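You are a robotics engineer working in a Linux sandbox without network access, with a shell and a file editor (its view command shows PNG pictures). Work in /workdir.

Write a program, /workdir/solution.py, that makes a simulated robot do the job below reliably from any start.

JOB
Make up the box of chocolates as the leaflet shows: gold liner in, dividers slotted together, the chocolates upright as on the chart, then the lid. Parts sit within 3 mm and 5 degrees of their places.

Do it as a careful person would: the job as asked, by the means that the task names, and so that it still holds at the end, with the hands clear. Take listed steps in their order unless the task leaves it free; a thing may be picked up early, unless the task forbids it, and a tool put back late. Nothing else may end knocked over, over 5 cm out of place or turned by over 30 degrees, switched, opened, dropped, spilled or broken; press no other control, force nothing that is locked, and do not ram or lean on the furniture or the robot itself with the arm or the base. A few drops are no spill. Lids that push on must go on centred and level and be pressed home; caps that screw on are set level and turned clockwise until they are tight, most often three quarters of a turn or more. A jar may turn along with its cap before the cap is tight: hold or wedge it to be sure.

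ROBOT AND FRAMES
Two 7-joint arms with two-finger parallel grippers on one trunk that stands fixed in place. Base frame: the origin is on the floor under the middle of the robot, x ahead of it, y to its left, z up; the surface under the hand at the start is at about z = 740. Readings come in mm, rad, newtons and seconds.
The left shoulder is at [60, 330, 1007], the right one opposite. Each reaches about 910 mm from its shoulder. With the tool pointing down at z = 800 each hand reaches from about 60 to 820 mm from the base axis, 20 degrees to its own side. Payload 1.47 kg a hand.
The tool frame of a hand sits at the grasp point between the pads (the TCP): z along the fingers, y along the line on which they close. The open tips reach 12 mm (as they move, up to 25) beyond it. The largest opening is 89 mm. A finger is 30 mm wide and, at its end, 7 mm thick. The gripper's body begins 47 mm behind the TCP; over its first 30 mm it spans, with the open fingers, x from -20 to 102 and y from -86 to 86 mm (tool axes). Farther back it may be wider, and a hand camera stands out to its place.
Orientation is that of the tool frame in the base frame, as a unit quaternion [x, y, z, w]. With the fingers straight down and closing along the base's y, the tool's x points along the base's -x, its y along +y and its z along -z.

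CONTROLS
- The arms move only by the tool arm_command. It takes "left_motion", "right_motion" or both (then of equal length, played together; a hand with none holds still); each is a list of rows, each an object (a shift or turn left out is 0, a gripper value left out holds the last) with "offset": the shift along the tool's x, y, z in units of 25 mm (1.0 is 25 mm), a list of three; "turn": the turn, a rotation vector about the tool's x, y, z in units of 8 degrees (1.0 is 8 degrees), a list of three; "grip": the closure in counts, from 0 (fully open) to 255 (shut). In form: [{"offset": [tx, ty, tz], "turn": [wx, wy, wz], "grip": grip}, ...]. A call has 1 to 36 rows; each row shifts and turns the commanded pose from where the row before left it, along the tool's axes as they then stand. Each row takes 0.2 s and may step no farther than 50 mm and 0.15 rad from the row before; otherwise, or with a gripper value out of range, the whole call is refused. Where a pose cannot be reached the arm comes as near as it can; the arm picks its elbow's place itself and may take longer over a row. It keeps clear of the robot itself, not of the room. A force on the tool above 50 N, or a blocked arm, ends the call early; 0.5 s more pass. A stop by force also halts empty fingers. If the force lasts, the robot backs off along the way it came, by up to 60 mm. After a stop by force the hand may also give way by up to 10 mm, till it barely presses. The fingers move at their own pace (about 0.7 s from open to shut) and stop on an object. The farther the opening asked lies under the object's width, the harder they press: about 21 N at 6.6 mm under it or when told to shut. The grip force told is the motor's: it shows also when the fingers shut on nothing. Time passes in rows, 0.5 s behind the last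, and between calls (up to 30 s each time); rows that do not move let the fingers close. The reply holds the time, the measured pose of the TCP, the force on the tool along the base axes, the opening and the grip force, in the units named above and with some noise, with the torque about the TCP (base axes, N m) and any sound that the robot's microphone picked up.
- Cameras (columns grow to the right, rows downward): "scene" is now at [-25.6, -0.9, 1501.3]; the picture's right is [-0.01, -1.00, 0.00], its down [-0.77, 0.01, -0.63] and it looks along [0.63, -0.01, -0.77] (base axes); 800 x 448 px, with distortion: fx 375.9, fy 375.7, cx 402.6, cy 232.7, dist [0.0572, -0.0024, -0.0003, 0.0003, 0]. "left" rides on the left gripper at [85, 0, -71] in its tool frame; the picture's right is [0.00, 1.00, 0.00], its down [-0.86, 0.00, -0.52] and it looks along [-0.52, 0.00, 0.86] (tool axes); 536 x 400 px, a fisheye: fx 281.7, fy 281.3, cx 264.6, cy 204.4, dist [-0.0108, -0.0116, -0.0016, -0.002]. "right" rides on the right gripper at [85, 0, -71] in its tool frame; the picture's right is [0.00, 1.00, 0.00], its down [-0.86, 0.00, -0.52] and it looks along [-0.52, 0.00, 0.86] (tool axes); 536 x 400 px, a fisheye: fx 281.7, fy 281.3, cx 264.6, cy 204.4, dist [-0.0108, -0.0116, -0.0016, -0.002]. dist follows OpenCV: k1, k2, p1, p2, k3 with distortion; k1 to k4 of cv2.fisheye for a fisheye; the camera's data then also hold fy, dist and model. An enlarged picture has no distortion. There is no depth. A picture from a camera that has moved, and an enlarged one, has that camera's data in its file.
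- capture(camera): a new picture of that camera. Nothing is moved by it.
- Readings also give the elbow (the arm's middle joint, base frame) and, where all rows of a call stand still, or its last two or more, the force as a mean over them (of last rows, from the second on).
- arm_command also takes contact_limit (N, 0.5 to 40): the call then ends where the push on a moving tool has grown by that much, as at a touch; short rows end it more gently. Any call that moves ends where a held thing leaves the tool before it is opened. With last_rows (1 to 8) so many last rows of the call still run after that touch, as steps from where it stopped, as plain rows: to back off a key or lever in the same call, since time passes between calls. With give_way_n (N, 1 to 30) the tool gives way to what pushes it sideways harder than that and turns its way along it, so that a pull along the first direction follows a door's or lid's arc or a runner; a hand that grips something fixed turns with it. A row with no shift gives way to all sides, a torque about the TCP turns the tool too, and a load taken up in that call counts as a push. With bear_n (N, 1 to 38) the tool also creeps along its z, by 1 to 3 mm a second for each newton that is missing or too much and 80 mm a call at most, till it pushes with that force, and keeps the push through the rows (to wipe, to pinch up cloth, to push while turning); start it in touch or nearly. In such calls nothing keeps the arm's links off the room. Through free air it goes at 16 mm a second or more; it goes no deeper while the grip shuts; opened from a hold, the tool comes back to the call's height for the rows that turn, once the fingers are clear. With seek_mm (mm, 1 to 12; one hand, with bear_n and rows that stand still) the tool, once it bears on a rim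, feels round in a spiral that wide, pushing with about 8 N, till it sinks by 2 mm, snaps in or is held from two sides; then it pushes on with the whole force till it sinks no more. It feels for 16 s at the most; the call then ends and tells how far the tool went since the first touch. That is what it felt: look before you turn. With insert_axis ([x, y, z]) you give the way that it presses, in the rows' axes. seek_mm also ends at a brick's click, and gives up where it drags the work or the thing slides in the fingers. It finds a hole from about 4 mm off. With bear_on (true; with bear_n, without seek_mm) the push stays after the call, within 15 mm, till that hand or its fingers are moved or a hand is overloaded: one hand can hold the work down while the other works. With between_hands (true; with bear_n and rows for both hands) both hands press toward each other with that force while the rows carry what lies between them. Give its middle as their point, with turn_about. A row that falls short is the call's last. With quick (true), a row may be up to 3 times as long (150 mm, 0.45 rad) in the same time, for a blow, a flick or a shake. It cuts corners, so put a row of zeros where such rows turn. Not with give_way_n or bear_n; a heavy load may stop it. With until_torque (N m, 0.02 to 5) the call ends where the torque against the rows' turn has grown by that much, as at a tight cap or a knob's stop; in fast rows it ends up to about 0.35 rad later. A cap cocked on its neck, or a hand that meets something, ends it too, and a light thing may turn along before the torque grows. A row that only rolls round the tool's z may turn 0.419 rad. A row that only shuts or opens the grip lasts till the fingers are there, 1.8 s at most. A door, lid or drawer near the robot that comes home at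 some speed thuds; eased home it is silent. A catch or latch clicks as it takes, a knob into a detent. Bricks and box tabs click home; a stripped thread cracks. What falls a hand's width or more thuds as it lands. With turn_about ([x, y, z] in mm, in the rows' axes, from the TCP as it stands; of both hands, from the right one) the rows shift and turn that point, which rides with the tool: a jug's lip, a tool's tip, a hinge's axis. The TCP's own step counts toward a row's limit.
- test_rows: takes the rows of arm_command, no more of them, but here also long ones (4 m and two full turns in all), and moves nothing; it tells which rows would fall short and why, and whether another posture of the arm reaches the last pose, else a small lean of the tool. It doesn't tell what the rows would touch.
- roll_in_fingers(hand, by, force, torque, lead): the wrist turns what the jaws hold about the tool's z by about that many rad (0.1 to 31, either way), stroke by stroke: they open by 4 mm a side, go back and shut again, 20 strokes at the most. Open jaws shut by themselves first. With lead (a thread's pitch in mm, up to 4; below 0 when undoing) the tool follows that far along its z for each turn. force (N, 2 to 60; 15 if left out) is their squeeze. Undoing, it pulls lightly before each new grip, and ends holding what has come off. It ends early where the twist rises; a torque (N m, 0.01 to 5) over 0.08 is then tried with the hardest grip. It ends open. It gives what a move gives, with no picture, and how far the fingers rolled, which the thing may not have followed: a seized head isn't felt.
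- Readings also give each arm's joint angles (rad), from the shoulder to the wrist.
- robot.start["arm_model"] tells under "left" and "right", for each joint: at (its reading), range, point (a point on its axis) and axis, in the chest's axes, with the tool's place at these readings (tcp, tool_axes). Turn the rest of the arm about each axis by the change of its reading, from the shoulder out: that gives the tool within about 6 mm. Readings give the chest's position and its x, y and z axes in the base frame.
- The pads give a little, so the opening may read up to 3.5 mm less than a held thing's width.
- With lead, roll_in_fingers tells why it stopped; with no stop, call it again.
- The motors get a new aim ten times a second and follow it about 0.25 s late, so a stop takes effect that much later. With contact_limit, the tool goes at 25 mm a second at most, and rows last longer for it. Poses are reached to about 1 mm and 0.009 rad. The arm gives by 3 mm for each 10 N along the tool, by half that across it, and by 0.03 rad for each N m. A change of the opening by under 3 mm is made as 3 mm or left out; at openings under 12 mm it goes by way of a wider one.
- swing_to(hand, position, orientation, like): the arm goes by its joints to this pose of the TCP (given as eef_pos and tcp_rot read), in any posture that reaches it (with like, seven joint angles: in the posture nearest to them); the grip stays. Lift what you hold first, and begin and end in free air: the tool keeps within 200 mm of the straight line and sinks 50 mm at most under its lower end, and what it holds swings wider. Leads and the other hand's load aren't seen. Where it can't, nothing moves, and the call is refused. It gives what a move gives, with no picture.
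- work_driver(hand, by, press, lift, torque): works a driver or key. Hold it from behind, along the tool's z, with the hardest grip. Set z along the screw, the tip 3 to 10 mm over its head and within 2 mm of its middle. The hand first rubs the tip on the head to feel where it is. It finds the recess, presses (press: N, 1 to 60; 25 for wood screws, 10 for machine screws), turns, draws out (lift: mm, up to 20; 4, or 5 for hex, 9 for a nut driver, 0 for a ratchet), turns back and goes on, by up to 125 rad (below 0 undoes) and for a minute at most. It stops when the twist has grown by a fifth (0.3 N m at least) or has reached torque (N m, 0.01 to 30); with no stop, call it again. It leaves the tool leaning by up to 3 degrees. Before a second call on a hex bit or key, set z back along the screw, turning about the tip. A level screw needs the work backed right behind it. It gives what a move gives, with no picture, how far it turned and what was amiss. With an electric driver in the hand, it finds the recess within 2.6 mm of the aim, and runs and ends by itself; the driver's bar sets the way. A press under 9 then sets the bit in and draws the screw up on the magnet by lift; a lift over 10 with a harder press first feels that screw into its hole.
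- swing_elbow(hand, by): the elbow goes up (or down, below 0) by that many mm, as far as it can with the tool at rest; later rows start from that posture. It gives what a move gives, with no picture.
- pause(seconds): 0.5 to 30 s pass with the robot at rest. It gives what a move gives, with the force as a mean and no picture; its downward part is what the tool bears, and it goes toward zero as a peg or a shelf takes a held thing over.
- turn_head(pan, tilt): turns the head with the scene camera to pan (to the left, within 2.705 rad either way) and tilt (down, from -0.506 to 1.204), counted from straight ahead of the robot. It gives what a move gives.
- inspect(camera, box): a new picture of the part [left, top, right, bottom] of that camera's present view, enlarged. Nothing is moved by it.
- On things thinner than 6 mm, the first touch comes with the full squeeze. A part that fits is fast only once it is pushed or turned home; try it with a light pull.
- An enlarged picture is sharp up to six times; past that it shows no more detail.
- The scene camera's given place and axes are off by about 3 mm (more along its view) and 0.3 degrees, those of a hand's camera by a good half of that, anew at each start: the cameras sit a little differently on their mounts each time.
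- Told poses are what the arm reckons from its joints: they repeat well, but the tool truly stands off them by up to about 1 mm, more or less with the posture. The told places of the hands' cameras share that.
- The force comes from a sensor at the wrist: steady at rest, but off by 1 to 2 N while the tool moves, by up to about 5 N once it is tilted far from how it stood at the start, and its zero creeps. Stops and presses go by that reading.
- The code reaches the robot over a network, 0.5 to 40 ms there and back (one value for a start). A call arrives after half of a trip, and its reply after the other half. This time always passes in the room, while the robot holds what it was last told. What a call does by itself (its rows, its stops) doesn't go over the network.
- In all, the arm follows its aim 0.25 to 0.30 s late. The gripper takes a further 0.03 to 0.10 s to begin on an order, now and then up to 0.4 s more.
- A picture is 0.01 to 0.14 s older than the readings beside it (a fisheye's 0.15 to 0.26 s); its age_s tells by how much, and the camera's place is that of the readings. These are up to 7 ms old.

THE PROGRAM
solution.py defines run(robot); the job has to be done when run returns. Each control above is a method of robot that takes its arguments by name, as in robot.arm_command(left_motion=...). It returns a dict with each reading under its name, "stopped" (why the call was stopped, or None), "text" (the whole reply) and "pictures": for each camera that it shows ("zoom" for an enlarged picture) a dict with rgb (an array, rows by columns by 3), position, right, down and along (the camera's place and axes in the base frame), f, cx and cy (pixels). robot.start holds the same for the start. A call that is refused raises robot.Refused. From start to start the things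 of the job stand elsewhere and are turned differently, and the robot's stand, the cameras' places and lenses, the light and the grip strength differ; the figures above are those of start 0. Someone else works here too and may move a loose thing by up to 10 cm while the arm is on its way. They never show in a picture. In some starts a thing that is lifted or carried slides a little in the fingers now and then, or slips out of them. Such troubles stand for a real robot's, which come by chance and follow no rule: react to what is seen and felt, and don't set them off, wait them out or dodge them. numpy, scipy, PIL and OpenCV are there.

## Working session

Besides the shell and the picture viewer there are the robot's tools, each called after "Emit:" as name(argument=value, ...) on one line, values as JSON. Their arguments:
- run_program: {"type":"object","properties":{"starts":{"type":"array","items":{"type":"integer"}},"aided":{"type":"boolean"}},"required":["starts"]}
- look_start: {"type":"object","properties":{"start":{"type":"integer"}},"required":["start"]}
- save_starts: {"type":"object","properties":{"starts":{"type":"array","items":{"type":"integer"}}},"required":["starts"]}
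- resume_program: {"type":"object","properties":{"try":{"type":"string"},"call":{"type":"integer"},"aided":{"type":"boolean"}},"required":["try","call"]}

Start 0 reads:
time_s: 0.0
left_eef_pos: [411.4, 211.5, 1092.5]
left_tcp_rot: [0.0, 1.0, 0.0, 0.0]
left_contact_force: [0.0, 0.0, 0.0]
left_torque: [0.0, 0.0, 0.0]
left_gripper_width: 88.7
left_finger_force: 0.0
left_joint angles: [1.187, -0.485, -0.654, 2.03, -0.288, 1.511, -2.534]
left_elbow: [51.8, 435.1, 1286.1]
right_eef_pos: [452.1, -98.5, 997.6]
right_tcp_rot: [-0.001, 1.0, 0.0, 0.0]
right_contact_force: [0.0, 0.0, 0.0]
right_torque: [0.0, 0.0, 0.0]
right_gripper_width: 88.7
right_finger_force: 0.0
right_joint angles: [0.529, -0.066, 0.003, 2.026, 0.0, 1.182, -2.609]
right_elbow: [89.0, -312.9, 1303.2]
chest position: [-0.1, 0.1, 1007.2]
chest axes: [[1.0, 0.0, 0.0], [0.0, 1.0, 0.0], [0.0, 0.0, 1.0]]
head pan, tilt: [-0.012, 0.885]
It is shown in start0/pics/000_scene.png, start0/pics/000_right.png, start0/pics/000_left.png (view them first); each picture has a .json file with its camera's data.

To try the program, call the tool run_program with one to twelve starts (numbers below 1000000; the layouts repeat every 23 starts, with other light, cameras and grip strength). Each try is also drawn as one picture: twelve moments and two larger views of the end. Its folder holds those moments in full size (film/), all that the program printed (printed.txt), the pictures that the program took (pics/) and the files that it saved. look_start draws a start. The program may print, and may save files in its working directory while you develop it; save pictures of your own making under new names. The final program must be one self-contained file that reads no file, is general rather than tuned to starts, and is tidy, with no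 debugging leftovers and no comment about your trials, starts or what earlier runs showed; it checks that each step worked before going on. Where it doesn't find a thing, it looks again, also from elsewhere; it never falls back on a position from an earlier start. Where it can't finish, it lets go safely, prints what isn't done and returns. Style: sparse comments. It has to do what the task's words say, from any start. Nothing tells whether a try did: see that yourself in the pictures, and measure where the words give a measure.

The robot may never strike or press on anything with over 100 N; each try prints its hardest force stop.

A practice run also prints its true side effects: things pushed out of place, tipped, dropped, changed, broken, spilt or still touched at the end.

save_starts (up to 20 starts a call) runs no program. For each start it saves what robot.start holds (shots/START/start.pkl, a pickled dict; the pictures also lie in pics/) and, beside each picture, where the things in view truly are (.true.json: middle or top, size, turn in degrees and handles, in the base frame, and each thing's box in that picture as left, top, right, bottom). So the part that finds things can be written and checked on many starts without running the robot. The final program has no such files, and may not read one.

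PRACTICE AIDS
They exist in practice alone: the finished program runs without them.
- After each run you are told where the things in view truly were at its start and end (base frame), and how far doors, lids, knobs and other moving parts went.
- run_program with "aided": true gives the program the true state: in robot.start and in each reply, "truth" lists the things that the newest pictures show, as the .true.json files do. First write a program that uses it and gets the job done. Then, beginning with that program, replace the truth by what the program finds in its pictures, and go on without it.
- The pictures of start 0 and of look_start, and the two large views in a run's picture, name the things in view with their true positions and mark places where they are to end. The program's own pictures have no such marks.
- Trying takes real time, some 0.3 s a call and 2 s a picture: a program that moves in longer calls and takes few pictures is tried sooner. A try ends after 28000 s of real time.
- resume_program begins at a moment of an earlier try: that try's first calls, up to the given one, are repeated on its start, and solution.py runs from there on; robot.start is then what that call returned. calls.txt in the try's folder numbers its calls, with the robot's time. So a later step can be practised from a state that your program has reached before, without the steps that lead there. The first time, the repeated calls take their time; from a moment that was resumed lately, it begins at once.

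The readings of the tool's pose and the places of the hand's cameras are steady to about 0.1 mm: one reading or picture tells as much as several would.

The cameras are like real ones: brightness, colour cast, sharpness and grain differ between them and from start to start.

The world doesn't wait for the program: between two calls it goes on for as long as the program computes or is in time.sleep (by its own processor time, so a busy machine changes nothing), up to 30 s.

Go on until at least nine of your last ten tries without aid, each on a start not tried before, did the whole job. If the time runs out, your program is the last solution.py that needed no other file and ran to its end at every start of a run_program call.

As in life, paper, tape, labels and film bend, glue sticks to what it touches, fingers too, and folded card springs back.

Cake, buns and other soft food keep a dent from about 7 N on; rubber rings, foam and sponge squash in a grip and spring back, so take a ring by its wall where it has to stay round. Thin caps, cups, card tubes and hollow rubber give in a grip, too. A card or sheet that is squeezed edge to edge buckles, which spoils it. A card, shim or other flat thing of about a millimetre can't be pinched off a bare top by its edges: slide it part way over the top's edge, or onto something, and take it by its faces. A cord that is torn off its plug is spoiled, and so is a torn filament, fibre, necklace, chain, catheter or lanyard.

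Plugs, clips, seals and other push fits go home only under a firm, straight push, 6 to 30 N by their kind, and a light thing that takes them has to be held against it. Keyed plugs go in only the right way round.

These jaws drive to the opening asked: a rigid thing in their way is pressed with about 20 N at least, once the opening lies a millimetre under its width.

```bash
cd /workdir; ls -laR . | head -50; for f in start0/pics/*.json; do echo $f; cat $f; echo; done; nproc; free -g; python3 -V
```

```text
.:
total 16
drwxr-xr-x  4 agent agent 4096 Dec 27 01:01 .
drwxr-xr-x 22 root  root  4096 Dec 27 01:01 ..
drwxr-xr-x  2 agent agent 4096 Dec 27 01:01 pics
drwxr-xr-x  3 agent agent 4096 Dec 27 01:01 start0

./pics:
total 8
drwxr-xr-x 2 agent agent 4096 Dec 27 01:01 .
drwxr-xr-x 4 agent agent 4096 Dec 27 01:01 ..

./start0:
total 12
drwxr-xr-x 3 agent agent 4096 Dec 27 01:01 .
drwxr-xr-x 4 agent agent 4096 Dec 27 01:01 ..
drwxr-xr-x 2 agent agent 4096 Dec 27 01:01 pics

./start0/pics:
total 1108
drwxr-xr-x 2 agent agent   4096 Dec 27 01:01 .
drwxr-xr-x 3 agent agent   4096 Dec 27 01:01 ..
-rw-r--r-- 1 agent agent    268 Jan  1  1970 000_left.json
-rw-r--r-- 1 agent agent 309503 Jan  1  1970 000_left.png
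-rw-r--r-- 1 agent agent    272 Jan  1  1970 000_right.json
-rw-r--r-- 1 agent agent 333380 Jan  1  1970 000_right.png
-rw-r--r-- 1 agent agent    272 Jan  1  1970 000_scene.json
-rw-r--r-- 1 agent agent 464121 Jan  1  1970 000_scene.png
start0/pics/000_left.json
{"position": [326.1, 211.4, 1163.2], "right": [0.0004, 1.0, 0.0002], "down": [0.8565, -0.0004, 0.5163], "along": [0.5163, -0.0, -0.8565], "f": 281.7, "cx": 264.6, "cy": 204.4, "fy": 281.3, "dist": [-0.0108, -0.0116, -0.0016, -0.002], "model": "fisheye", "age_s": 0.18}
start0/pics/000_right.json
{"position": [367.6, -98.3, 1069.7], "right": [-0.0001, 1.0, 0.0011], "down": [0.8562, -0.0004, 0.5166], "along": [0.5166, 0.0009, -0.8562], "f": 281.7, "cx": 264.6, "cy": 204.4, "fy": 281.3, "dist": [-0.0108, -0.0116, -0.0016, -0.002], "model": "fisheye", "age_s": 0.243}
start0/pics/000_scene.json
{"position": [-25.6, -0.9, 1501.3], "right": [-0.0117, -0.9999, 0.0], "down": [-0.7733, 0.009, -0.634], "along": [0.634, -0.0074, -0.7733], "f": 375.9, "cx": 402.6, "cy": 232.7, "fy": 375.7, "dist": [0.0572, -0.0024, -0.0003, 0.0003, 0], "model": "radial", "age_s": 0.028}
2
               total        used        free      shared  buff/cache   available
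Mem:               3           0           3           0           0           3
Swap:              0           0           0
Python 3.13.15
```

View /workdir/start0/pics/000_scene.png

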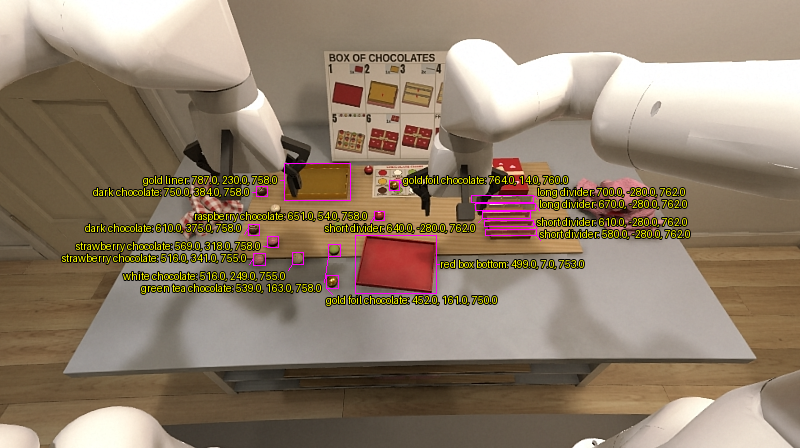

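View /workdir/start0/pics/000_right.png

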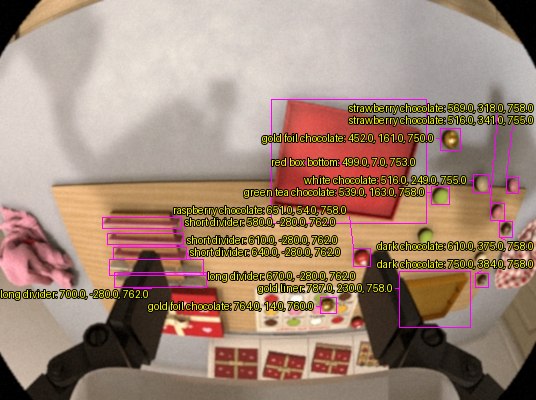

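View /workdir/start0/pics/000_left.png

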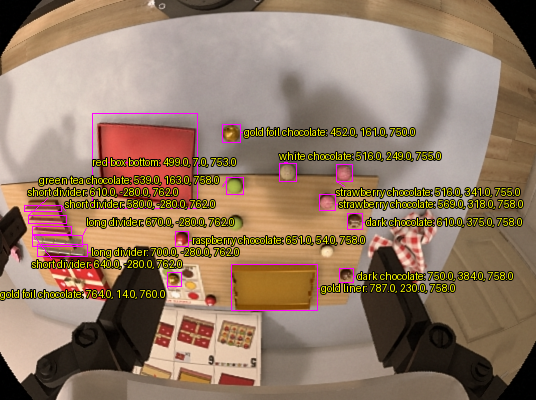

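Emit:
save_starts(starts=[0,1,2,3,4,5,6,7,8,9,10,11])

```text
shots/0: start.pkl, pics/000_scene.true.json, pics/000_right.true.json, pics/000_left.true.json
shots/1: start.pkl, pics/000_scene.true.json, pics/000_right.true.json, pics/000_left.true.json
shots/2: start.pkl, pics/000_scene.true.json, pics/000_right.true.json, pics/000_left.true.json
shots/3: start.pkl, pics/000_scene.true.json, pics/000_right.true.json, pics/000_left.true.json
shots/4: start.pkl, pics/000_scene.true.json, pics/000_right.true.json, pics/000_left.true.json
shots/5: start.pkl, pics/000_scene.true.json, pics/000_right.true.json, pics/000_left.true.json
shots/6: start.pkl, pics/000_scene.true.json, pics/000_right.true.json, pics/000_left.true.json
shots/7: start.pkl, pics/000_scene.true.json, pics/000_right.true.json, pics/000_left.true.json
shots/8: start.pkl, pics/000_scene.true.json, pics/000_right.true.json, pics/000_left.true.json
shots/9: start.pkl, pics/000_scene.true.json, pics/000_right.true.json, pics/000_left.true.json
shots/10: start.pkl, pics/000_scene.true.json, pics/000_right.true.json, pics/000_left.true.json
shots/11: start.pkl, pics/000_scene.true.json, pics/000_right.true.json, pics/000_left.true.json
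```

Emit:
look_start(start=1)

```text
time_s: 0.0
left_eef_pos: [386.2, 255.2, 1092.5]
left_tcp_rot: [0.0, 1.0, 0.0, 0.0]
left_contact_force: [0.0, 0.0, 0.0]
left_torque: [0.0, 0.0, 0.0]
left_gripper_width: 89.0
left_finger_force: 0.1
left_joint angles: [1.038, -0.609, -0.572, 2.122, -0.316, 1.552, -2.581]
left_elbow: [18.0, 457.9, 1272.0]
right_eef_pos: [449.3, -108.1, 1024.8]
right_tcp_rot: [-0.002, 1.0, 0.0, 0.0]
right_contact_force: [0.0, 0.0, 0.0]
right_torque: [0.0, 0.0, 0.0]
right_gripper_width: 89.0
right_finger_force: 0.1
right_joint angles: [0.525, -0.101, -0.007, 1.988, -0.002, 1.255, -2.625]
right_elbow: [80.0, -318.9, 1303.8]
chest position: [0.0, 0.1, 1007.0]
chest axes: [[1.0, 0.0, 0.0], [0.0, 1.0, 0.0], [0.0, 0.0, 1.0]]
head pan, tilt: [0.11, 0.911]
pictures: runs/002_start1/pics/000_scene.png, runs/002_start1/pics/000_right.png, runs/002_start1/pics/000_left.png
```

```bash
cd /workdir; ls shots/0 shots/0/pics; cat shots/0/pics/000_scene.true.json; echo; python3 -c "
import pickle
d=pickle.load(open('shots/0/start.pkl','rb'))
for k,v in d.items():
    if k=='pictures':
        for c,p in v.items(): print(c,{a:(b if a!='rgb' else b.shape) for a,b in p.items()})
    else: print(k,repr(v))
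"; pip list 2>/dev/null
```

```text
shots/0:
pics
start.pkl

shots/0/pics:
000_left.json
000_left.png
000_left.true.json
000_right.json
000_right.png
000_right.true.json
000_scene.json
000_scene.png
000_scene.true.json
{"time_s": 0.0, "things": [{"name": "red box bottom", "centre": [499.0, 7.0, 753.0], "size": [178.0, 136.0, 13.0], "yaw": 82.0, "tilt": 4, "foot_top_z": [740.0, 765.0], "box": [355, 235, 436, 293]}, {"name": "gold liner", "centre": [787.0, 230.0, 758.0], "size": [170.0, 128.0, 21.0], "yaw": -90.0, "tilt": 0, "foot_top_z": [748.0, 769.0], "box": [284, 163, 350, 200]}, {"name": "long divider", "centre": [670.0, -280.0, 762.0], "size": [165.0, 2.0, 18.0], "yaw": -90.0, "tilt": 0, "foot_top_z": [753.0, 771.0], "box": [475, 203, 535, 210]}, {"name": "long divider", "centre": [700.0, -280.0, 762.0], "size": [165.0, 2.0, 18.0], "yaw": -90.0, "tilt": 0, "foot_top_z": [753.0, 771.0], "box": [471, 195, 533, 202]}, {"name": "short divider", "centre": [580.0, -280.0, 762.0], "size": [123.0, 2.0, 18.0], "yaw": -90.0, "tilt": 0, "foot_top_z": [753.0, 771.0], "box": [485, 229, 536, 235]}, {"name": "short divider", "centre": [610.0, -280.0, 762.0], "size": [123.0, 2.0, 18.0], "yaw": -90.0, "tilt": 0, "foot_top_z": [753.0, 771.0], "box": [484, 220, 533, 226]}, {"name": "short divider", "centre": [640.0, -280.0, 762.0], "size": [123.0, 2.0, 18.0], "yaw": -90.0, "tilt": 0, "foot_top_z": [753.0, 771.0], "box": [482, 211, 530, 218]}, {"name": "raspberry chocolate", "centre": [651.0, 54.0, 758.0], "size": [27.0, 27.0, 21.0], "yaw": -113.0, "tilt": 0, "foot_top_z": [748.0, 769.0], "box": [374, 211, 384, 220]}, {"name": "white chocolate", "centre": [516.0, 249.0, 755.0], "size": [27.0, 27.0, 21.0], "yaw": 143.0, "tilt": 29, "foot_top_z": [736.0, 773.0], "box": [292, 252, 303, 264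]}, {"name": "green tea chocolate", "centre": [539.0, 163.0, 758.0], "size": [27.0, 27.0, 21.0], "yaw": -77.0, "tilt": 0, "foot_top_z": [748.0, 769.0], "box": [328, 244, 340, 256]}, {"name": "dark chocolate", "centre": [610.0, 375.0, 758.0], "size": [27.0, 27.0, 21.0], "yaw": -90.0, "tilt": 0, "foot_top_z": [748.0, 769.0], "box": [248, 224, 259, 235]}, {"name": "gold foil chocolate", "centre": [452.0, 161.0, 750.0], "size": [27.0, 27.0, 21.0], "yaw": 92.0, "tilt": 0, "foot_top_z": [740.0, 761.0], "box": [326, 275, 338, 288]}, {"name": "strawberry chocolate", "centre": [516.0, 341.0, 755.0], "size": [27.0, 27.0, 21.0], "yaw": -76.0, "tilt": 28, "foot_top_z": [738.0, 772.0], "box": [253, 253, 265, 265]}, {"name": "strawberry chocolate", "centre": [569.0, 318.0, 758.0], "size": [27.0, 27.0, 21.0], "yaw": -116.0, "tilt": 0, "foot_top_z": [748.0, 769.0], "box": [267, 236, 278, 247]}, {"name": "gold foil chocolate", "centre": [764.0, 14.0, 760.0], "size": [27.0, 27.0, 21.0], "yaw": 50.0, "tilt": 0, "foot_top_z": [750.0, 771.0], "box": [389, 180, 399, 190]}, {"name": "dark chocolate", "centre": [750.0, 384.0, 758.0], "size": [27.0, 27.0, 21.0], "yaw": -42.0, "tilt": 0, "foot_top_z": [748.0, 769.0], "box": [256, 186, 267, 196]}]}
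stopped None
text 'time_s: 0.0\nleft_eef_pos: [411.4, 211.5, 1092.5]\nleft_tcp_rot: [0.0, 1.0, 0.0, 0.0]\nleft_contact_force: [0.0, 0.0, 0.0]\nleft_torque: [0.0, 0.0, 0.0]\nleft_gripper_width: 88.7\nleft_finger_force: 0.0\nleft_joint angles: [1.187, -0.485, -0.654, 2.03, -0.288, 1.511, -2.534]\nleft_elbow: [51.8, 435.1, 1286.1]\nright_eef_pos: [452.1, -98.5, 997.6]\nright_tcp_rot: [-0.001, 1.0, 0.0, 0.0]\nright_contact_force: [0.0, 0.0, 0.0]\nright_torque: [0.0, 0.0, 0.0]\nright_gripper_width: 88.7\nright_finger_force: 0.0\nright_joint angles: [0.529, -0.066, 0.003, 2.026, 0.0, 1.182, -2.609]\nright_elbow: [89.0, -312.9, 1303.2]\nchest position: [-0.1, 0.1, 1007.2]\nchest axes: [[1.0, 0.0, 0.0], [0.0, 1.0, 0.0], [0.0, 0.0, 1.0]]\nhead pan, tilt: [-0.012, 0.885]'
time_s 0.0
left_eef_pos [411.4, 211.5, 1092.5]
left_tcp_rot [0.0, 1.0, 0.0, 0.0]
left_contact_force [0.0, 0.0, 0.0]
left_torque [0.0, 0.0, 0.0]
left_gripper_width 88.7
left_finger_force 0.0
left_joint angles [1.187, -0.485, -0.654, 2.03, -0.288, 1.511, -2.534]
left_elbow [51.8, 435.1, 1286.1]
right_eef_pos [452.1, -98.5, 997.6]
right_tcp_rot [-0.001, 1.0, 0.0, 0.0]
right_contact_force [0.0, 0.0, 0.0]
right_torque [0.0, 0.0, 0.0]
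right_gripper_width 88.7
right_finger_force 0.0
right_joint angles [0.529, -0.066, 0.003, 2.026, 0.0, 1.182, -2.609]
right_elbow [89.0, -312.9, 1303.2]
chest position [-0.1, 0.1, 1007.2]
chest axes [[1.0, 0.0, 0.0], [0.0, 1.0, 0.0], [0.0, 0.0, 1.0]]
head pan, tilt [-0.012, 0.885]
scene {'position': array([-2.5600e+01, -9.0000e-01,  1.5013e+03]), 'right': array([-0.0117, -0.9999,  0.    ]), 'down': array([-0.7733,  0.009 , -0.634 ]), 'along': array([ 0.634 , -0.0074, -0.7733]), 'f': 375.9, 'cx': 402.6, 'cy': 232.7, 'fy': 375.7, 'dist': array([ 0.0572, -0.0024, -0.0003,  0.0003,  0.    ]), 'model': 'radial', 'age_s': 0.028, 'rgb': (448, 800, 3)}
right {'position': array([ 367.6,  -98.3, 1069.7]), 'right': array([-1.0e-04,  1.0e+00,  1.1e-03]), 'down': array([ 8.562e-01, -4.000e-04,  5.166e-01]), 'along': array([ 0.5166,  0.0009, -0.8562]), 'f': 281.7, 'cx': 264.6, 'cy': 204.4, 'fy': 281.3, 'dist': array([-0.0108, -0.0116, -0.0016, -0.002 ]), 'model': 'fisheye', 'age_s': 0.243, 'rgb': (400, 536, 3)}
left {'position': array([ 326.1,  211.4, 1163.2]), 'right': array([4.e-04, 1.e+00, 2.e-04]), 'down': array([ 8.565e-01, -4.000e-04,  5.163e-01]), 'along': array([ 0.5163, -0.    , -0.8565]), 'f': 281.7, 'cx': 264.6, 'cy': 204.4, 'fy': 281.3, 'dist': array([-0.0108, -0.0116, -0.0016, -0.002 ]), 'model': 'fisheye', 'age_s': 0.18, 'rgb': (400, 536, 3)}
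arm_model {'left': {'at': [1.18665, -0.48555, -0.6552, 2.02912, -0.2885, 1.51093, -2.53369], 'range': [[-3.05433, 3.05433], [-2.02458, 2.05949], [-3.05433, 3.05433], [-0.05236, 3.15905], [-3.05433, 3.05433], [-1.65806, 3.10669], [-3.05433, 3.05433]], 'point': [[60.0, 330.0, 0.0], [60.0, 330.0, 0.0], [8.8, 456.8, 259.1], [52.2, 434.6, 278.6], [349.2, 255.1, 332.3], [349.2, 255.1, 332.3], [411.6, 211.6, 235.4]], 'axis': [[0.0, 0.0, -1.0], [0.9271, 0.3748, 0.0], [0.1749, -0.4326, -0.8845], [0.5332, 0.7968, -0.2843], [-0.8196, 0.5698, 0.0595], [0.5708, 0.8211, -0.0004], [-0.0001, 0.0005, 1.0]], 'slides': [False, False, False, False, False, False, False], 'tcp': [411.6, 211.6, 85.6], 'tool_axes': [[-1.0, -0.0004, -0.0001], [-0.0004, 1.0, -0.0005], [0.0001, -0.0005, -1.0]]}, 'right': {'at': [0.52936, -0.06562, 0.00349, 2.02615, 0.00052, 1.18089, -2.60979], 'range': [[-3.05433, 3.05433], [-2.02458, 2.05949], [-3.05433, 3.05433], [-0.05236, 3.15905], [-3.05433, 3.05433], [-1.65806, 3.10669], [-3.05433, 3.05433]], 'point': [[60.0, -330.0, 0.0], [60.0, -330.0, 0.0], [43.4, -339.7, 292.4], [88.5, -313.1, 295.8], [386.8, -137.2, 237.4], [386.8, -137.2, 237.4], [452.2, -98.5, 140.4]], 'axis': [[0.0, 0.0, 1.0], [-0.505, 0.8631, 0.0], [-0.0567, -0.0332, 0.9978], [-0.5081, 0.8613, -0.0002], [0.7968, 0.4699, -0.3799], [-0.5079, 0.8614, 0.0003], [0.0, 0.0004, -1.0]], 'slides': [False, False, False, False, False, False, False], 'tcp': [452.2, -98.5, -9.4], 'tool_axes': [[-1.0, -0.0009, 0.0], [-0.0009, 1.0, 0.0004], [0.0, 0.0004, -1.0]]}}
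```

View /workdir/runs/002_start1/pics/000_scene.png

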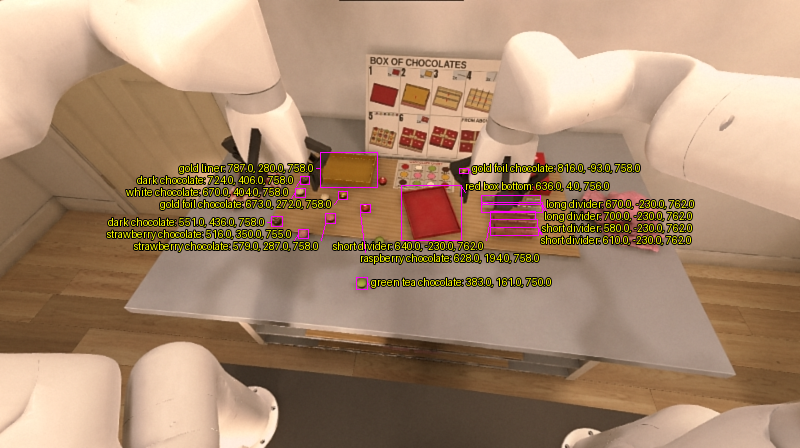

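Emit:
save_starts(starts=[12,13,14,15,16,17,18,19,20,21,22])

```text
shots/12: start.pkl, pics/000_scene.true.json, pics/000_right.true.json, pics/000_left.true.json
shots/13: start.pkl, pics/000_scene.true.json, pics/000_right.true.json, pics/000_left.true.json
shots/14: start.pkl, pics/000_scene.true.json, pics/000_right.true.json, pics/000_left.true.json
shots/15: start.pkl, pics/000_scene.true.json, pics/000_right.true.json, pics/000_left.true.json
shots/16: start.pkl, pics/000_scene.true.json, pics/000_right.true.json, pics/000_left.true.json
shots/17: start.pkl, pics/000_scene.true.json, pics/000_right.true.json, pics/000_left.true.json
shots/18: start.pkl, pics/000_scene.true.json, pics/000_right.true.json, pics/000_left.true.json
shots/19: start.pkl, pics/000_scene.true.json, pics/000_right.true.json, pics/000_left.true.json
shots/20: start.pkl, pics/000_scene.true.json, pics/000_right.true.json, pics/000_left.true.json
shots/21: start.pkl, pics/000_scene.true.json, pics/000_right.true.json, pics/000_left.true.json
shots/22: start.pkl, pics/000_scene.true.json, pics/000_right.true.json, pics/000_left.true.json
```

```bash
cd /workdir; mkdir -p dev; cat > dev/tt.py <<'E'
import json,sys,glob
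for s in map(int,sys.argv[1:]):
    seen={}
    for f in glob.glob(f'shots/{s}/pics/*.true.json'):
        for t in json.load(open(f))['things']:
            seen[(t['name'],tuple(t['centre']))]=t
    print('== start',s)
    for k in sorted(seen):
        t=seen[k]
        print('  %-24s'%t['name'],t['centre'],t['size'],'yaw',t['yaw'],'tilt',t['tilt'],t['foot_top_z'],{a:b for a,b in t.items() if a not in('name','centre','size','yaw','tilt','foot_top_z','box')} or '')
E
python3 dev/tt.py 0 1 2 3
```

```text
== start 0
  dark chocolate           [610.0, 375.0, 758.0] [27.0, 27.0, 21.0] yaw -90.0 tilt 0 [748.0, 769.0] 
  dark chocolate           [750.0, 384.0, 758.0] [27.0, 27.0, 21.0] yaw -42.0 tilt 0 [748.0, 769.0] 
  gold foil chocolate      [452.0, 161.0, 750.0] [27.0, 27.0, 21.0] yaw 92.0 tilt 0 [740.0, 761.0] 
  gold foil chocolate      [764.0, 14.0, 760.0] [27.0, 27.0, 21.0] yaw 50.0 tilt 0 [750.0, 771.0] 
  gold liner               [787.0, 230.0, 758.0] [170.0, 128.0, 21.0] yaw -90.0 tilt 0 [748.0, 769.0] 
  green tea chocolate      [539.0, 163.0, 758.0] [27.0, 27.0, 21.0] yaw -77.0 tilt 0 [748.0, 769.0] 
  long divider             [670.0, -280.0, 762.0] [165.0, 2.0, 18.0] yaw -90.0 tilt 0 [753.0, 771.0] 
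  long divider             [700.0, -280.0, 762.0] [165.0, 2.0, 18.0] yaw -90.0 tilt 0 [753.0, 771.0] 
  raspberry chocolate      [651.0, 54.0, 758.0] [27.0, 27.0, 21.0] yaw -113.0 tilt 0 [748.0, 769.0] 
  red box bottom           [499.0, 7.0, 753.0] [178.0, 136.0, 13.0] yaw 82.0 tilt 4 [740.0, 765.0] 
  short divider            [580.0, -280.0, 762.0] [123.0, 2.0, 18.0] yaw -90.0 tilt 0 [753.0, 771.0] 
  short divider            [610.0, -280.0, 762.0] [123.0, 2.0, 18.0] yaw -90.0 tilt 0 [753.0, 771.0] 
  short divider            [640.0, -280.0, 762.0] [123.0, 2.0, 18.0] yaw -90.0 tilt 0 [753.0, 771.0] 
  strawberry chocolate     [516.0, 341.0, 755.0] [27.0, 27.0, 21.0] yaw -76.0 tilt 28 [738.0, 772.0] 
  strawberry chocolate     [569.0, 318.0, 758.0] [27.0, 27.0, 21.0] yaw -116.0 tilt 0 [748.0, 769.0] 
  white chocolate          [516.0, 249.0, 755.0] [27.0, 27.0, 21.0] yaw 143.0 tilt 29 [736.0, 773.0] 
== start 1
  dark chocolate           [551.0, 436.0, 758.0] [27.0, 27.0, 21.0] yaw 90.0 tilt 0 [748.0, 769.0] 
  dark chocolate           [724.0, 406.0, 758.0] [27.0, 27.0, 21.0] yaw 62.0 tilt 0 [748.0, 769.0] 
  gold foil chocolate      [673.0, 272.0, 758.0] [27.0, 27.0, 21.0] yaw -154.0 tilt 0 [748.0, 769.0] 
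  gold foil chocolate      [816.0, -93.0, 758.0] [27.0, 27.0, 21.0] yaw -54.0 tilt 0 [748.0, 769.0] 
  gold liner               [787.0, 280.0, 758.0] [170.0, 128.0, 21.0] yaw -90.0 tilt 0 [748.0, 769.0] 
  green tea chocolate      [383.0, 161.0, 750.0] [27.0, 27.0, 21.0] yaw 3.0 tilt 0 [740.0, 761.0] 
  long divider             [670.0, -230.0, 762.0] [165.0, 2.0, 18.0] yaw -90.0 tilt 0 [753.0, 771.0] 
  long divider             [700.0, -230.0, 762.0] [165.0, 2.0, 18.0] yaw -90.0 tilt 0 [753.0, 771.0] 
  raspberry chocolate      [628.0, 194.0, 758.0] [27.0, 27.0, 21.0] yaw 77.0 tilt 0 [748.0, 769.0] 
  red box bottom           [636.0, 4.0, 756.0] [178.0, 136.0, 13.0] yaw 18.0 tilt 1 [748.0, 763.0] 
  short divider            [580.0, -230.0, 762.0] [123.0, 2.0, 18.0] yaw -90.0 tilt 0 [753.0, 771.0] 
  short divider            [610.0, -230.0, 762.0] [123.0, 2.0, 18.0] yaw -90.0 tilt 0 [753.0, 771.0] 
  short divider            [640.0, -230.0, 762.0] [123.0, 2.0, 18.0] yaw -90.0 tilt 0 [753.0, 771.0] 
  strawberry chocolate     [516.0, 350.0, 755.0] [27.0, 27.0, 21.0] yaw 119.0 tilt 31 [736.0, 773.0] 
  strawberry chocolate     [579.0, 287.0, 758.0] [27.0, 27.0, 21.0] yaw -123.0 tilt 0 [748.0, 769.0] 
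  white chocolate          [670.0, 404.0, 758.0] [27.0, 27.0, 21.0] yaw -121.0 tilt 0 [748.0, 769.0] 
== start 2
  dark chocolate           [601.0, 347.0, 758.0] [27.0, 27.0, 21.0] yaw 50.0 tilt 0 [748.0, 769.0] 
  dark chocolate           [786.0, 298.0, 758.0] [27.0, 27.0, 21.0] yaw -40.0 tilt 0 [748.0, 769.0] 
  gold foil chocolate      [685.0, 83.0, 758.0] [27.0, 27.0, 21.0] yaw -73.0 tilt 0 [748.0, 769.0] 
  gold foil chocolate      [795.0, -177.0, 759.0] [27.0, 27.0, 21.0] yaw 157.0 tilt 5 [747.0, 771.0] 
  gold liner               [905.0, 249.0, 758.0] [170.0, 128.0, 21.0] yaw 94.0 tilt 0 [748.0, 769.0] 
  green tea chocolate      [613.0, 99.0, 758.0] [27.0, 27.0, 21.0] yaw -65.0 tilt 0 [748.0, 769.0] 
  long divider             [720.0, -330.0, 762.0] [165.0, 2.0, 18.0] yaw -90.0 tilt 0 [753.0, 771.0] 
  long divider             [750.0, -330.0, 762.0] [165.0, 2.0, 18.0] yaw -90.0 tilt 0 [753.0, 771.0] 
  raspberry chocolate      [665.0, -69.0, 758.0] [27.0, 27.0, 21.0] yaw 51.0 tilt 0 [748.0, 769.0] 
  red box bottom           [554.0, -30.0, 753.0] [178.0, 136.0, 13.0] yaw 91.0 tilt 5 [740.0, 765.0] 
  short divider            [630.0, -330.0, 762.0] [123.0, 2.0, 18.0] yaw -90.0 tilt 0 [753.0, 771.0] 
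  short divider            [660.0, -330.0, 762.0] [123.0, 2.0, 18.0] yaw -90.0 tilt 0 [753.0, 771.0] 
  short divider            [690.0, -330.0, 762.0] [123.0, 2.0, 18.0] yaw -90.0 tilt 0 [753.0, 771.0] 
  strawberry chocolate     [626.0, 266.0, 758.0] [27.0, 27.0, 21.0] yaw 140.0 tilt 0 [748.0, 769.0] 
  strawberry chocolate     [678.0, 278.0, 758.0] [27.0, 27.0, 21.0] yaw 105.0 tilt 0 [748.0, 769.0] 
  white chocolate          [579.0, 204.0, 758.0] [27.0, 27.0, 21.0] yaw 103.0 tilt 0 [748.0, 769.0] 
== start 3
  dark chocolate           [560.0, 325.0, 758.0] [27.0, 27.0, 21.0] yaw -90.0 tilt 0 [748.0, 769.0] 
  dark chocolate           [691.0, 332.0, 758.0] [27.0, 27.0, 21.0] yaw 69.0 tilt 0 [748.0, 769.0] 
  gold foil chocolate      [390.0, 22.0, 750.0] [27.0, 27.0, 21.0] yaw -47.0 tilt 0 [740.0, 761.0] 
  gold foil chocolate      [737.0, -116.0, 760.0] [27.0, 27.0, 21.0] yaw -93.0 tilt 0 [750.0, 771.0] 
  gold liner               [737.0, 180.0, 758.0] [170.0, 128.0, 21.0] yaw -90.0 tilt 0 [748.0, 769.0] 
  green tea chocolate      [513.0, 155.0, 758.0] [27.0, 27.0, 21.0] yaw -133.0 tilt 0 [748.0, 769.0] 
  long divider             [620.0, -330.0, 762.0] [165.0, 2.0, 18.0] yaw -90.0 tilt 0 [753.0, 771.0] 
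  long divider             [650.0, -330.0, 762.0] [165.0, 2.0, 18.0] yaw -90.0 tilt 0 [753.0, 771.0] 
  raspberry chocolate      [423.0, 12.0, 753.0] [27.0, 27.0, 21.0] yaw 136.0 tilt 131 [731.0, 774.0] 
  red box bottom           [585.0, -70.0, 754.0] [178.0, 136.0, 13.0] yaw -90.0 tilt 0 [748.0, 761.0] 
  short divider            [530.0, -330.0, 762.0] [123.0, 2.0, 18.0] yaw -90.0 tilt 0 [753.0, 771.0] 
  short divider            [560.0, -330.0, 762.0] [123.0, 2.0, 18.0] yaw -90.0 tilt 0 [753.0, 771.0] 
  short divider            [590.0, -330.0, 762.0] [123.0, 2.0, 18.0] yaw -90.0 tilt 0 [753.0, 771.0] 
  strawberry chocolate     [569.0, 177.0, 758.0] [27.0, 27.0, 21.0] yaw -4.0 tilt 0 [748.0, 769.0] 
  strawberry chocolate     [631.0, 293.0, 758.0] [27.0, 27.0, 21.0] yaw -100.0 tilt 0 [748.0, 769.0] 
  white chocolate          [381.0, 217.0, 750.0] [27.0, 27.0, 21.0] yaw -146.0 tilt 0 [740.0, 761.0] 
```

```bash
cd /workdir; cat > dev/tt2.py <<'E'
import json,sys,glob
for s in range(23):
    seen={}
    for f in glob.glob(f'shots/{s}/pics/*.true.json'):
        for t in json.load(open(f))['things']:
            seen[(t['name'],tuple(t['centre']))]=t
    print('== start',s)
    L=[]
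    for k in sorted(seen):
        t=seen[k]
        c=[int(x) for x in t['centre']]
        if 'choc' in t['name']: L.append('%s%s%s'%(t['name'][:3],c,'' if t['tilt']<3 else ' T%d'%t['tilt']))
        elif 'divider' in t['name']: pass
        else: print('  ',t['name'],c,'yaw',t['yaw'],'tilt',t['tilt'],end=';')
    print(' div',[(t['name'][0],int(t['centre'][0]),int(t['centre'][1]),int(t['yaw'])) for t in seen.values() if 'divider' in t['name']][::4])
    print('  ',' '.join(L).replace(', ',','))
E
python3 dev/tt2.py
python3 - <<'E'
from PIL import Image
for k in range(4):
    W=Image.new('RGB',(1800,1400))
    for i,s in enumerate(range(k*6,min(k*6+6,23))):
        im=Image.open(f'/workdir/shots/{s}/pics/000_scene.png').crop((170,60,620,320)).resize((900,520),Image.LANCZOS)
        W.paste(im.crop((0,40,900,506)),((i%2)*900,(i//2)*466))
    W.save(f'/workdir/dev/ov{k}.png')
E
```

```text
== start 0
   gold liner [787, 230, 758] yaw -90.0 tilt 0;   red box bottom [499, 7, 753] yaw 82.0 tilt 4; div [('l', 670, -280, -90), ('s', 640, -280, -90)]
   dar[610,375,758] dar[750,384,758] gol[452,161,750] gol[764,14,760] gre[539,163,758] ras[651,54,758] str[516,341,755] T28 str[569,318,758] whi[516,249,755] T29
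== start 1
   gold liner [787, 280, 758] yaw -90.0 tilt 0;   red box bottom [636, 4, 756] yaw 18.0 tilt 1; div [('l', 670, -230, -90), ('s', 640, -230, -90)]
   dar[551,436,758] dar[724,406,758] gol[673,272,758] gol[816,-93,758] gre[383,161,750] ras[628,194,758] str[516,350,755] T31 str[579,287,758] whi[670,404,758]
== start 2
   gold liner [905, 249, 758] yaw 94.0 tilt 0;   red box bottom [554, -30, 753] yaw 91.0 tilt 5; div [('l', 720, -330, -90), ('s', 690, -330, -90)]
   dar[601,347,758] dar[786,298,758] gol[685,83,758] gol[795,-177,759] T5 gre[613,99,758] ras[665,-69,758] str[626,266,758] str[678,278,758] whi[579,204,758]
== start 3
   gold liner [737, 180, 758] yaw -90.0 tilt 0;   red box bottom [585, -70, 754] yaw -90.0 tilt 0; div [('l', 620, -330, -90), ('s', 590, -330, -90)]
   dar[560,325,758] dar[691,332,758] gol[390,22,750] gol[737,-116,760] gre[513,155,758] ras[423,12,753] T131 str[569,177,758] str[631,293,758] whi[381,217,750]
== start 4
   gold liner [809, 242, 758] yaw -177.0 tilt 0;   red box bottom [549, -104, 754] yaw 167.0 tilt 0; div [('l', 620, -330, -90), ('s', 590, -330, -90)]
   dar[515,358,758] dar[605,335,758] gol[540,174,758] gol[627,30,758] gre[590,165,758] ras[539,65,758] str[511,296,758] str[613,273,758] whi[482,181,758]
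== start 5
   gold liner [787, 330, 758] yaw -90.0 tilt 0;   red box bottom [581, 76, 754] yaw 159.0 tilt 0; div [('l', 670, -180, -90), ('s', 640, -180, -90)]
   dar[580,496,758] dar[824,449,758] gol[613,249,758] gol[723,34,760] T8 gre[485,275,750] T180 ras[590,312,758] str[512,350,754] T23 str[631,362,758] whi[637,419,758]
== start 6
   gold liner [787, 280, 758] yaw -90.0 tilt 0;   red box bottom [590, -1, 754] yaw -12.0 tilt 0; div [('l', 670, -230, -90), ('s', 640, -230, -90)]
   dar[566,457,758] dar[753,442,758] gol[580,155,758] gol[795,120,760] gre[432,100,750] ras[649,266,758] str[559,292,758] str[658,372,758] whi[571,345,758]
== start 7
   gold liner [787, 230, 758] yaw -90.0 tilt 0;   red box bottom [635, -20, 754] yaw -90.0 tilt 0; div [('l', 670, -280, -90), ('s', 640, -280, -90)]
   dar[620,389,758] dar[727,349,758] gol[491,-4,750] gol[769,-100,760] gre[538,147,758] ras[592,192,758] str[552,357,758] str[675,349,758] whi[666,286,758]
== start 8
   gold liner [837, 280, 758] yaw -90.0 tilt 0;   red box bottom [685, 30, 754] yaw -90.0 tilt 0; div [('l', 720, -230, -90), ('s', 690, -230, -90)]
   dar[660,425,758] dar[779,447,758] gol[620,157,758] gol[834,10,760] gre[502,21,750] ras[726,257,758] str[716,378,758] str[733,329,758] whi[566,289,755] T31
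== start 9
   gold liner [837, 230, 758] yaw -90.0 tilt 0;   red box bottom [570, 50, 754] yaw -6.0 tilt 5; div [('l', 720, -280, -90), ('s', 690, -280, -90)]
   dar[660,375,758] dar[845,373,758] gol[597,153,758] gol[895,-80,760] gre[601,206,758] ras[499,174,750] str[504,274,750] str[717,334,758] whi[602,313,758]
== start 10
   gold liner [806, 326, 758] yaw 6.0 tilt 0;   red box bottom [565, 18, 754] yaw 28.0 tilt 0; div [('l', 620, -230, -90), ('s', 590, -230, -90)]
   dar[560,425,758] dar[665,393,758] gol[367,104,750] gol[721,158,758] gre[486,150,758] ras[519,206,758] str[509,316,758] str[622,329,758] whi[338,321,750]
== start 11
   gold liner [787, 330, 758] yaw -90.0 tilt 0;   red box bottom [640, 63, 755] yaw -104.0 tilt 1; div [('l', 670, -180, -90), ('s', 640, -180, -90)]
   dar[580,496,758] dar[780,494,758] gol[469,124,750] gol[806,141,760] gre[434,180,750] ras[610,263,758] str[609,417,758] str[610,350,758] whi[558,352,758]
== start 12
   gold liner [737, 230, 758] yaw -90.0 tilt 0;   red box bottom [438, -38, 752] yaw -86.0 tilt 4; div [('l', 620, -280, -90), ('s', 590, -280, -90)]
   dar[560,375,758] dar[649,380,758] gol[476,86,758] gol[761,70,760] gre[570,46,758] ras[613,205,758] str[450,239,750] str[537,242,758] whi[363,230,750]
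== start 13
   gold liner [787, 130, 758] yaw -90.0 tilt 0;   red box bottom [635, -120, 754] yaw -90.0 tilt 0; div [('l', 670, -380, -90), ('s', 640, -380, -90)]
   dar[560,290,758] dar[748,271,758] gol[530,-92,758] gol[781,-114,760] gre[591,11,758] ras[610,63,758] str[595,146,758] str[668,137,758] whi[397,149,750]
== start 14
   gold liner [787, 330, 758] yaw -90.0 tilt 0;   red box bottom [620, 82, 754] yaw -77.0 tilt 0; div [('l', 670, -180, -90), ('s', 640, -180, -90)]
   dar[610,475,758] dar[763,483,758] gol[463,70,750] gol[799,188,758] gre[462,126,750] ras[580,272,758] str[515,457,755] T29 str[580,330,758] whi[668,428,758]
== start 15
   gold liner [737, 280, 758] yaw -90.0 tilt 0;   red box bottom [585, -1, 756] yaw 69.0 tilt 1; div [('l', 620, -230, -90), ('s', 590, -230, -90)]
   dar[499,438,758] dar[597,444,758] gol[367,84,750] gol[775,8,760] gre[589,261,758] ras[506,225,758] str[496,292,758] str[556,357,758] whi[477,352,758]
== start 16
   gold liner [787, 230, 758] yaw -90.0 tilt 0;   red box bottom [635, -20, 754] yaw -90.0 tilt 0; div [('l', 670, -280, -90), ('s', 640, -280, -90)]
   dar[565,395,758] dar[670,375,758] gol[585,211,758] gol[802,-5,760] gre[473,132,750] ras[536,153,758] str[559,327,758] str[673,246,758] whi[611,358,758]
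== start 17
   gold liner [787, 280, 758] yaw -90.0 tilt 0;   red box bottom [603, 21, 754] yaw -26.0 tilt 0; div [('l', 670, -230, -90), ('s', 640, -230, -90)]
   dar[551,450,758] dar[768,414,758] gol[612,270,758] gol[780,-87,758] gre[534,250,758] ras[564,150,758] str[538,381,758] str[640,326,758] whi[546,320,758]
== start 18
   gold liner [787, 280, 758] yaw -90.0 tilt 0;   red box bottom [635, 30, 754] yaw -90.0 tilt 0; div [('l', 670, -230, -90), ('s', 640, -230, -90)]
   dar[610,425,758] dar[793,398,758] gol[422,48,750] gol[735,93,760] gre[649,259,758] ras[408,219,750] str[512,415,754] T22 str[589,308,758] whi[512,346,754] T23
== start 19
   gold liner [926, 276, 758] yaw 178.0 tilt 5;   red box bottom [544, -52, 753] yaw 174.0 tilt 4; div [('l', 720, -280, -90), ('s', 690, -280, -90)]
   dar[625,397,758] dar[764,398,758] gol[702,170,758] gol[790,-62,760] gre[703,111,758] ras[595,67,758] str[639,341,758] str[708,331,758] whi[586,294,758]
== start 20
   gold liner [797, 270, 758] yaw -23.0 tilt 0;   red box bottom [430, -83, 752] yaw -174.0 tilt 3; div [('l', 620, -330, -90), ('s', 590, -330, -90)]
   dar[560,325,758] dar[654,333,758] gol[491,67,758] gol[733,30,760] T7 gre[463,116,754] T24 ras[622,165,758] str[462,318,754] T23 str[544,193,758] whi[437,211,750]
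== start 21
   gold liner [837, 180, 758] yaw -90.0 tilt 0;   red box bottom [599, -77, 754] yaw -29.0 tilt 0; div [('l', 720, -330, -90), ('s', 690, -330, -90)]
   dar[606,355,758] dar[797,321,758] gol[621,111,758] gol[863,-161,760] gre[563,65,754] T23 ras[612,166,758] str[607,301,758] str[657,254,758] whi[546,214,750]
== start 22
   gold liner [805, 291, 758] yaw 18.0 tilt 0;   red box bottom [625, -42, 754] yaw 1.0 tilt 0; div [('l', 670, -280, -90), ('s', 640, -280, -90)]
   dar[585,393,758] dar[670,375,758] gol[495,77,750] gol[743,91,758] gre[611,66,758] ras[587,116,758] str[561,277,758] str[664,242,758] whi[481,297,750]
```

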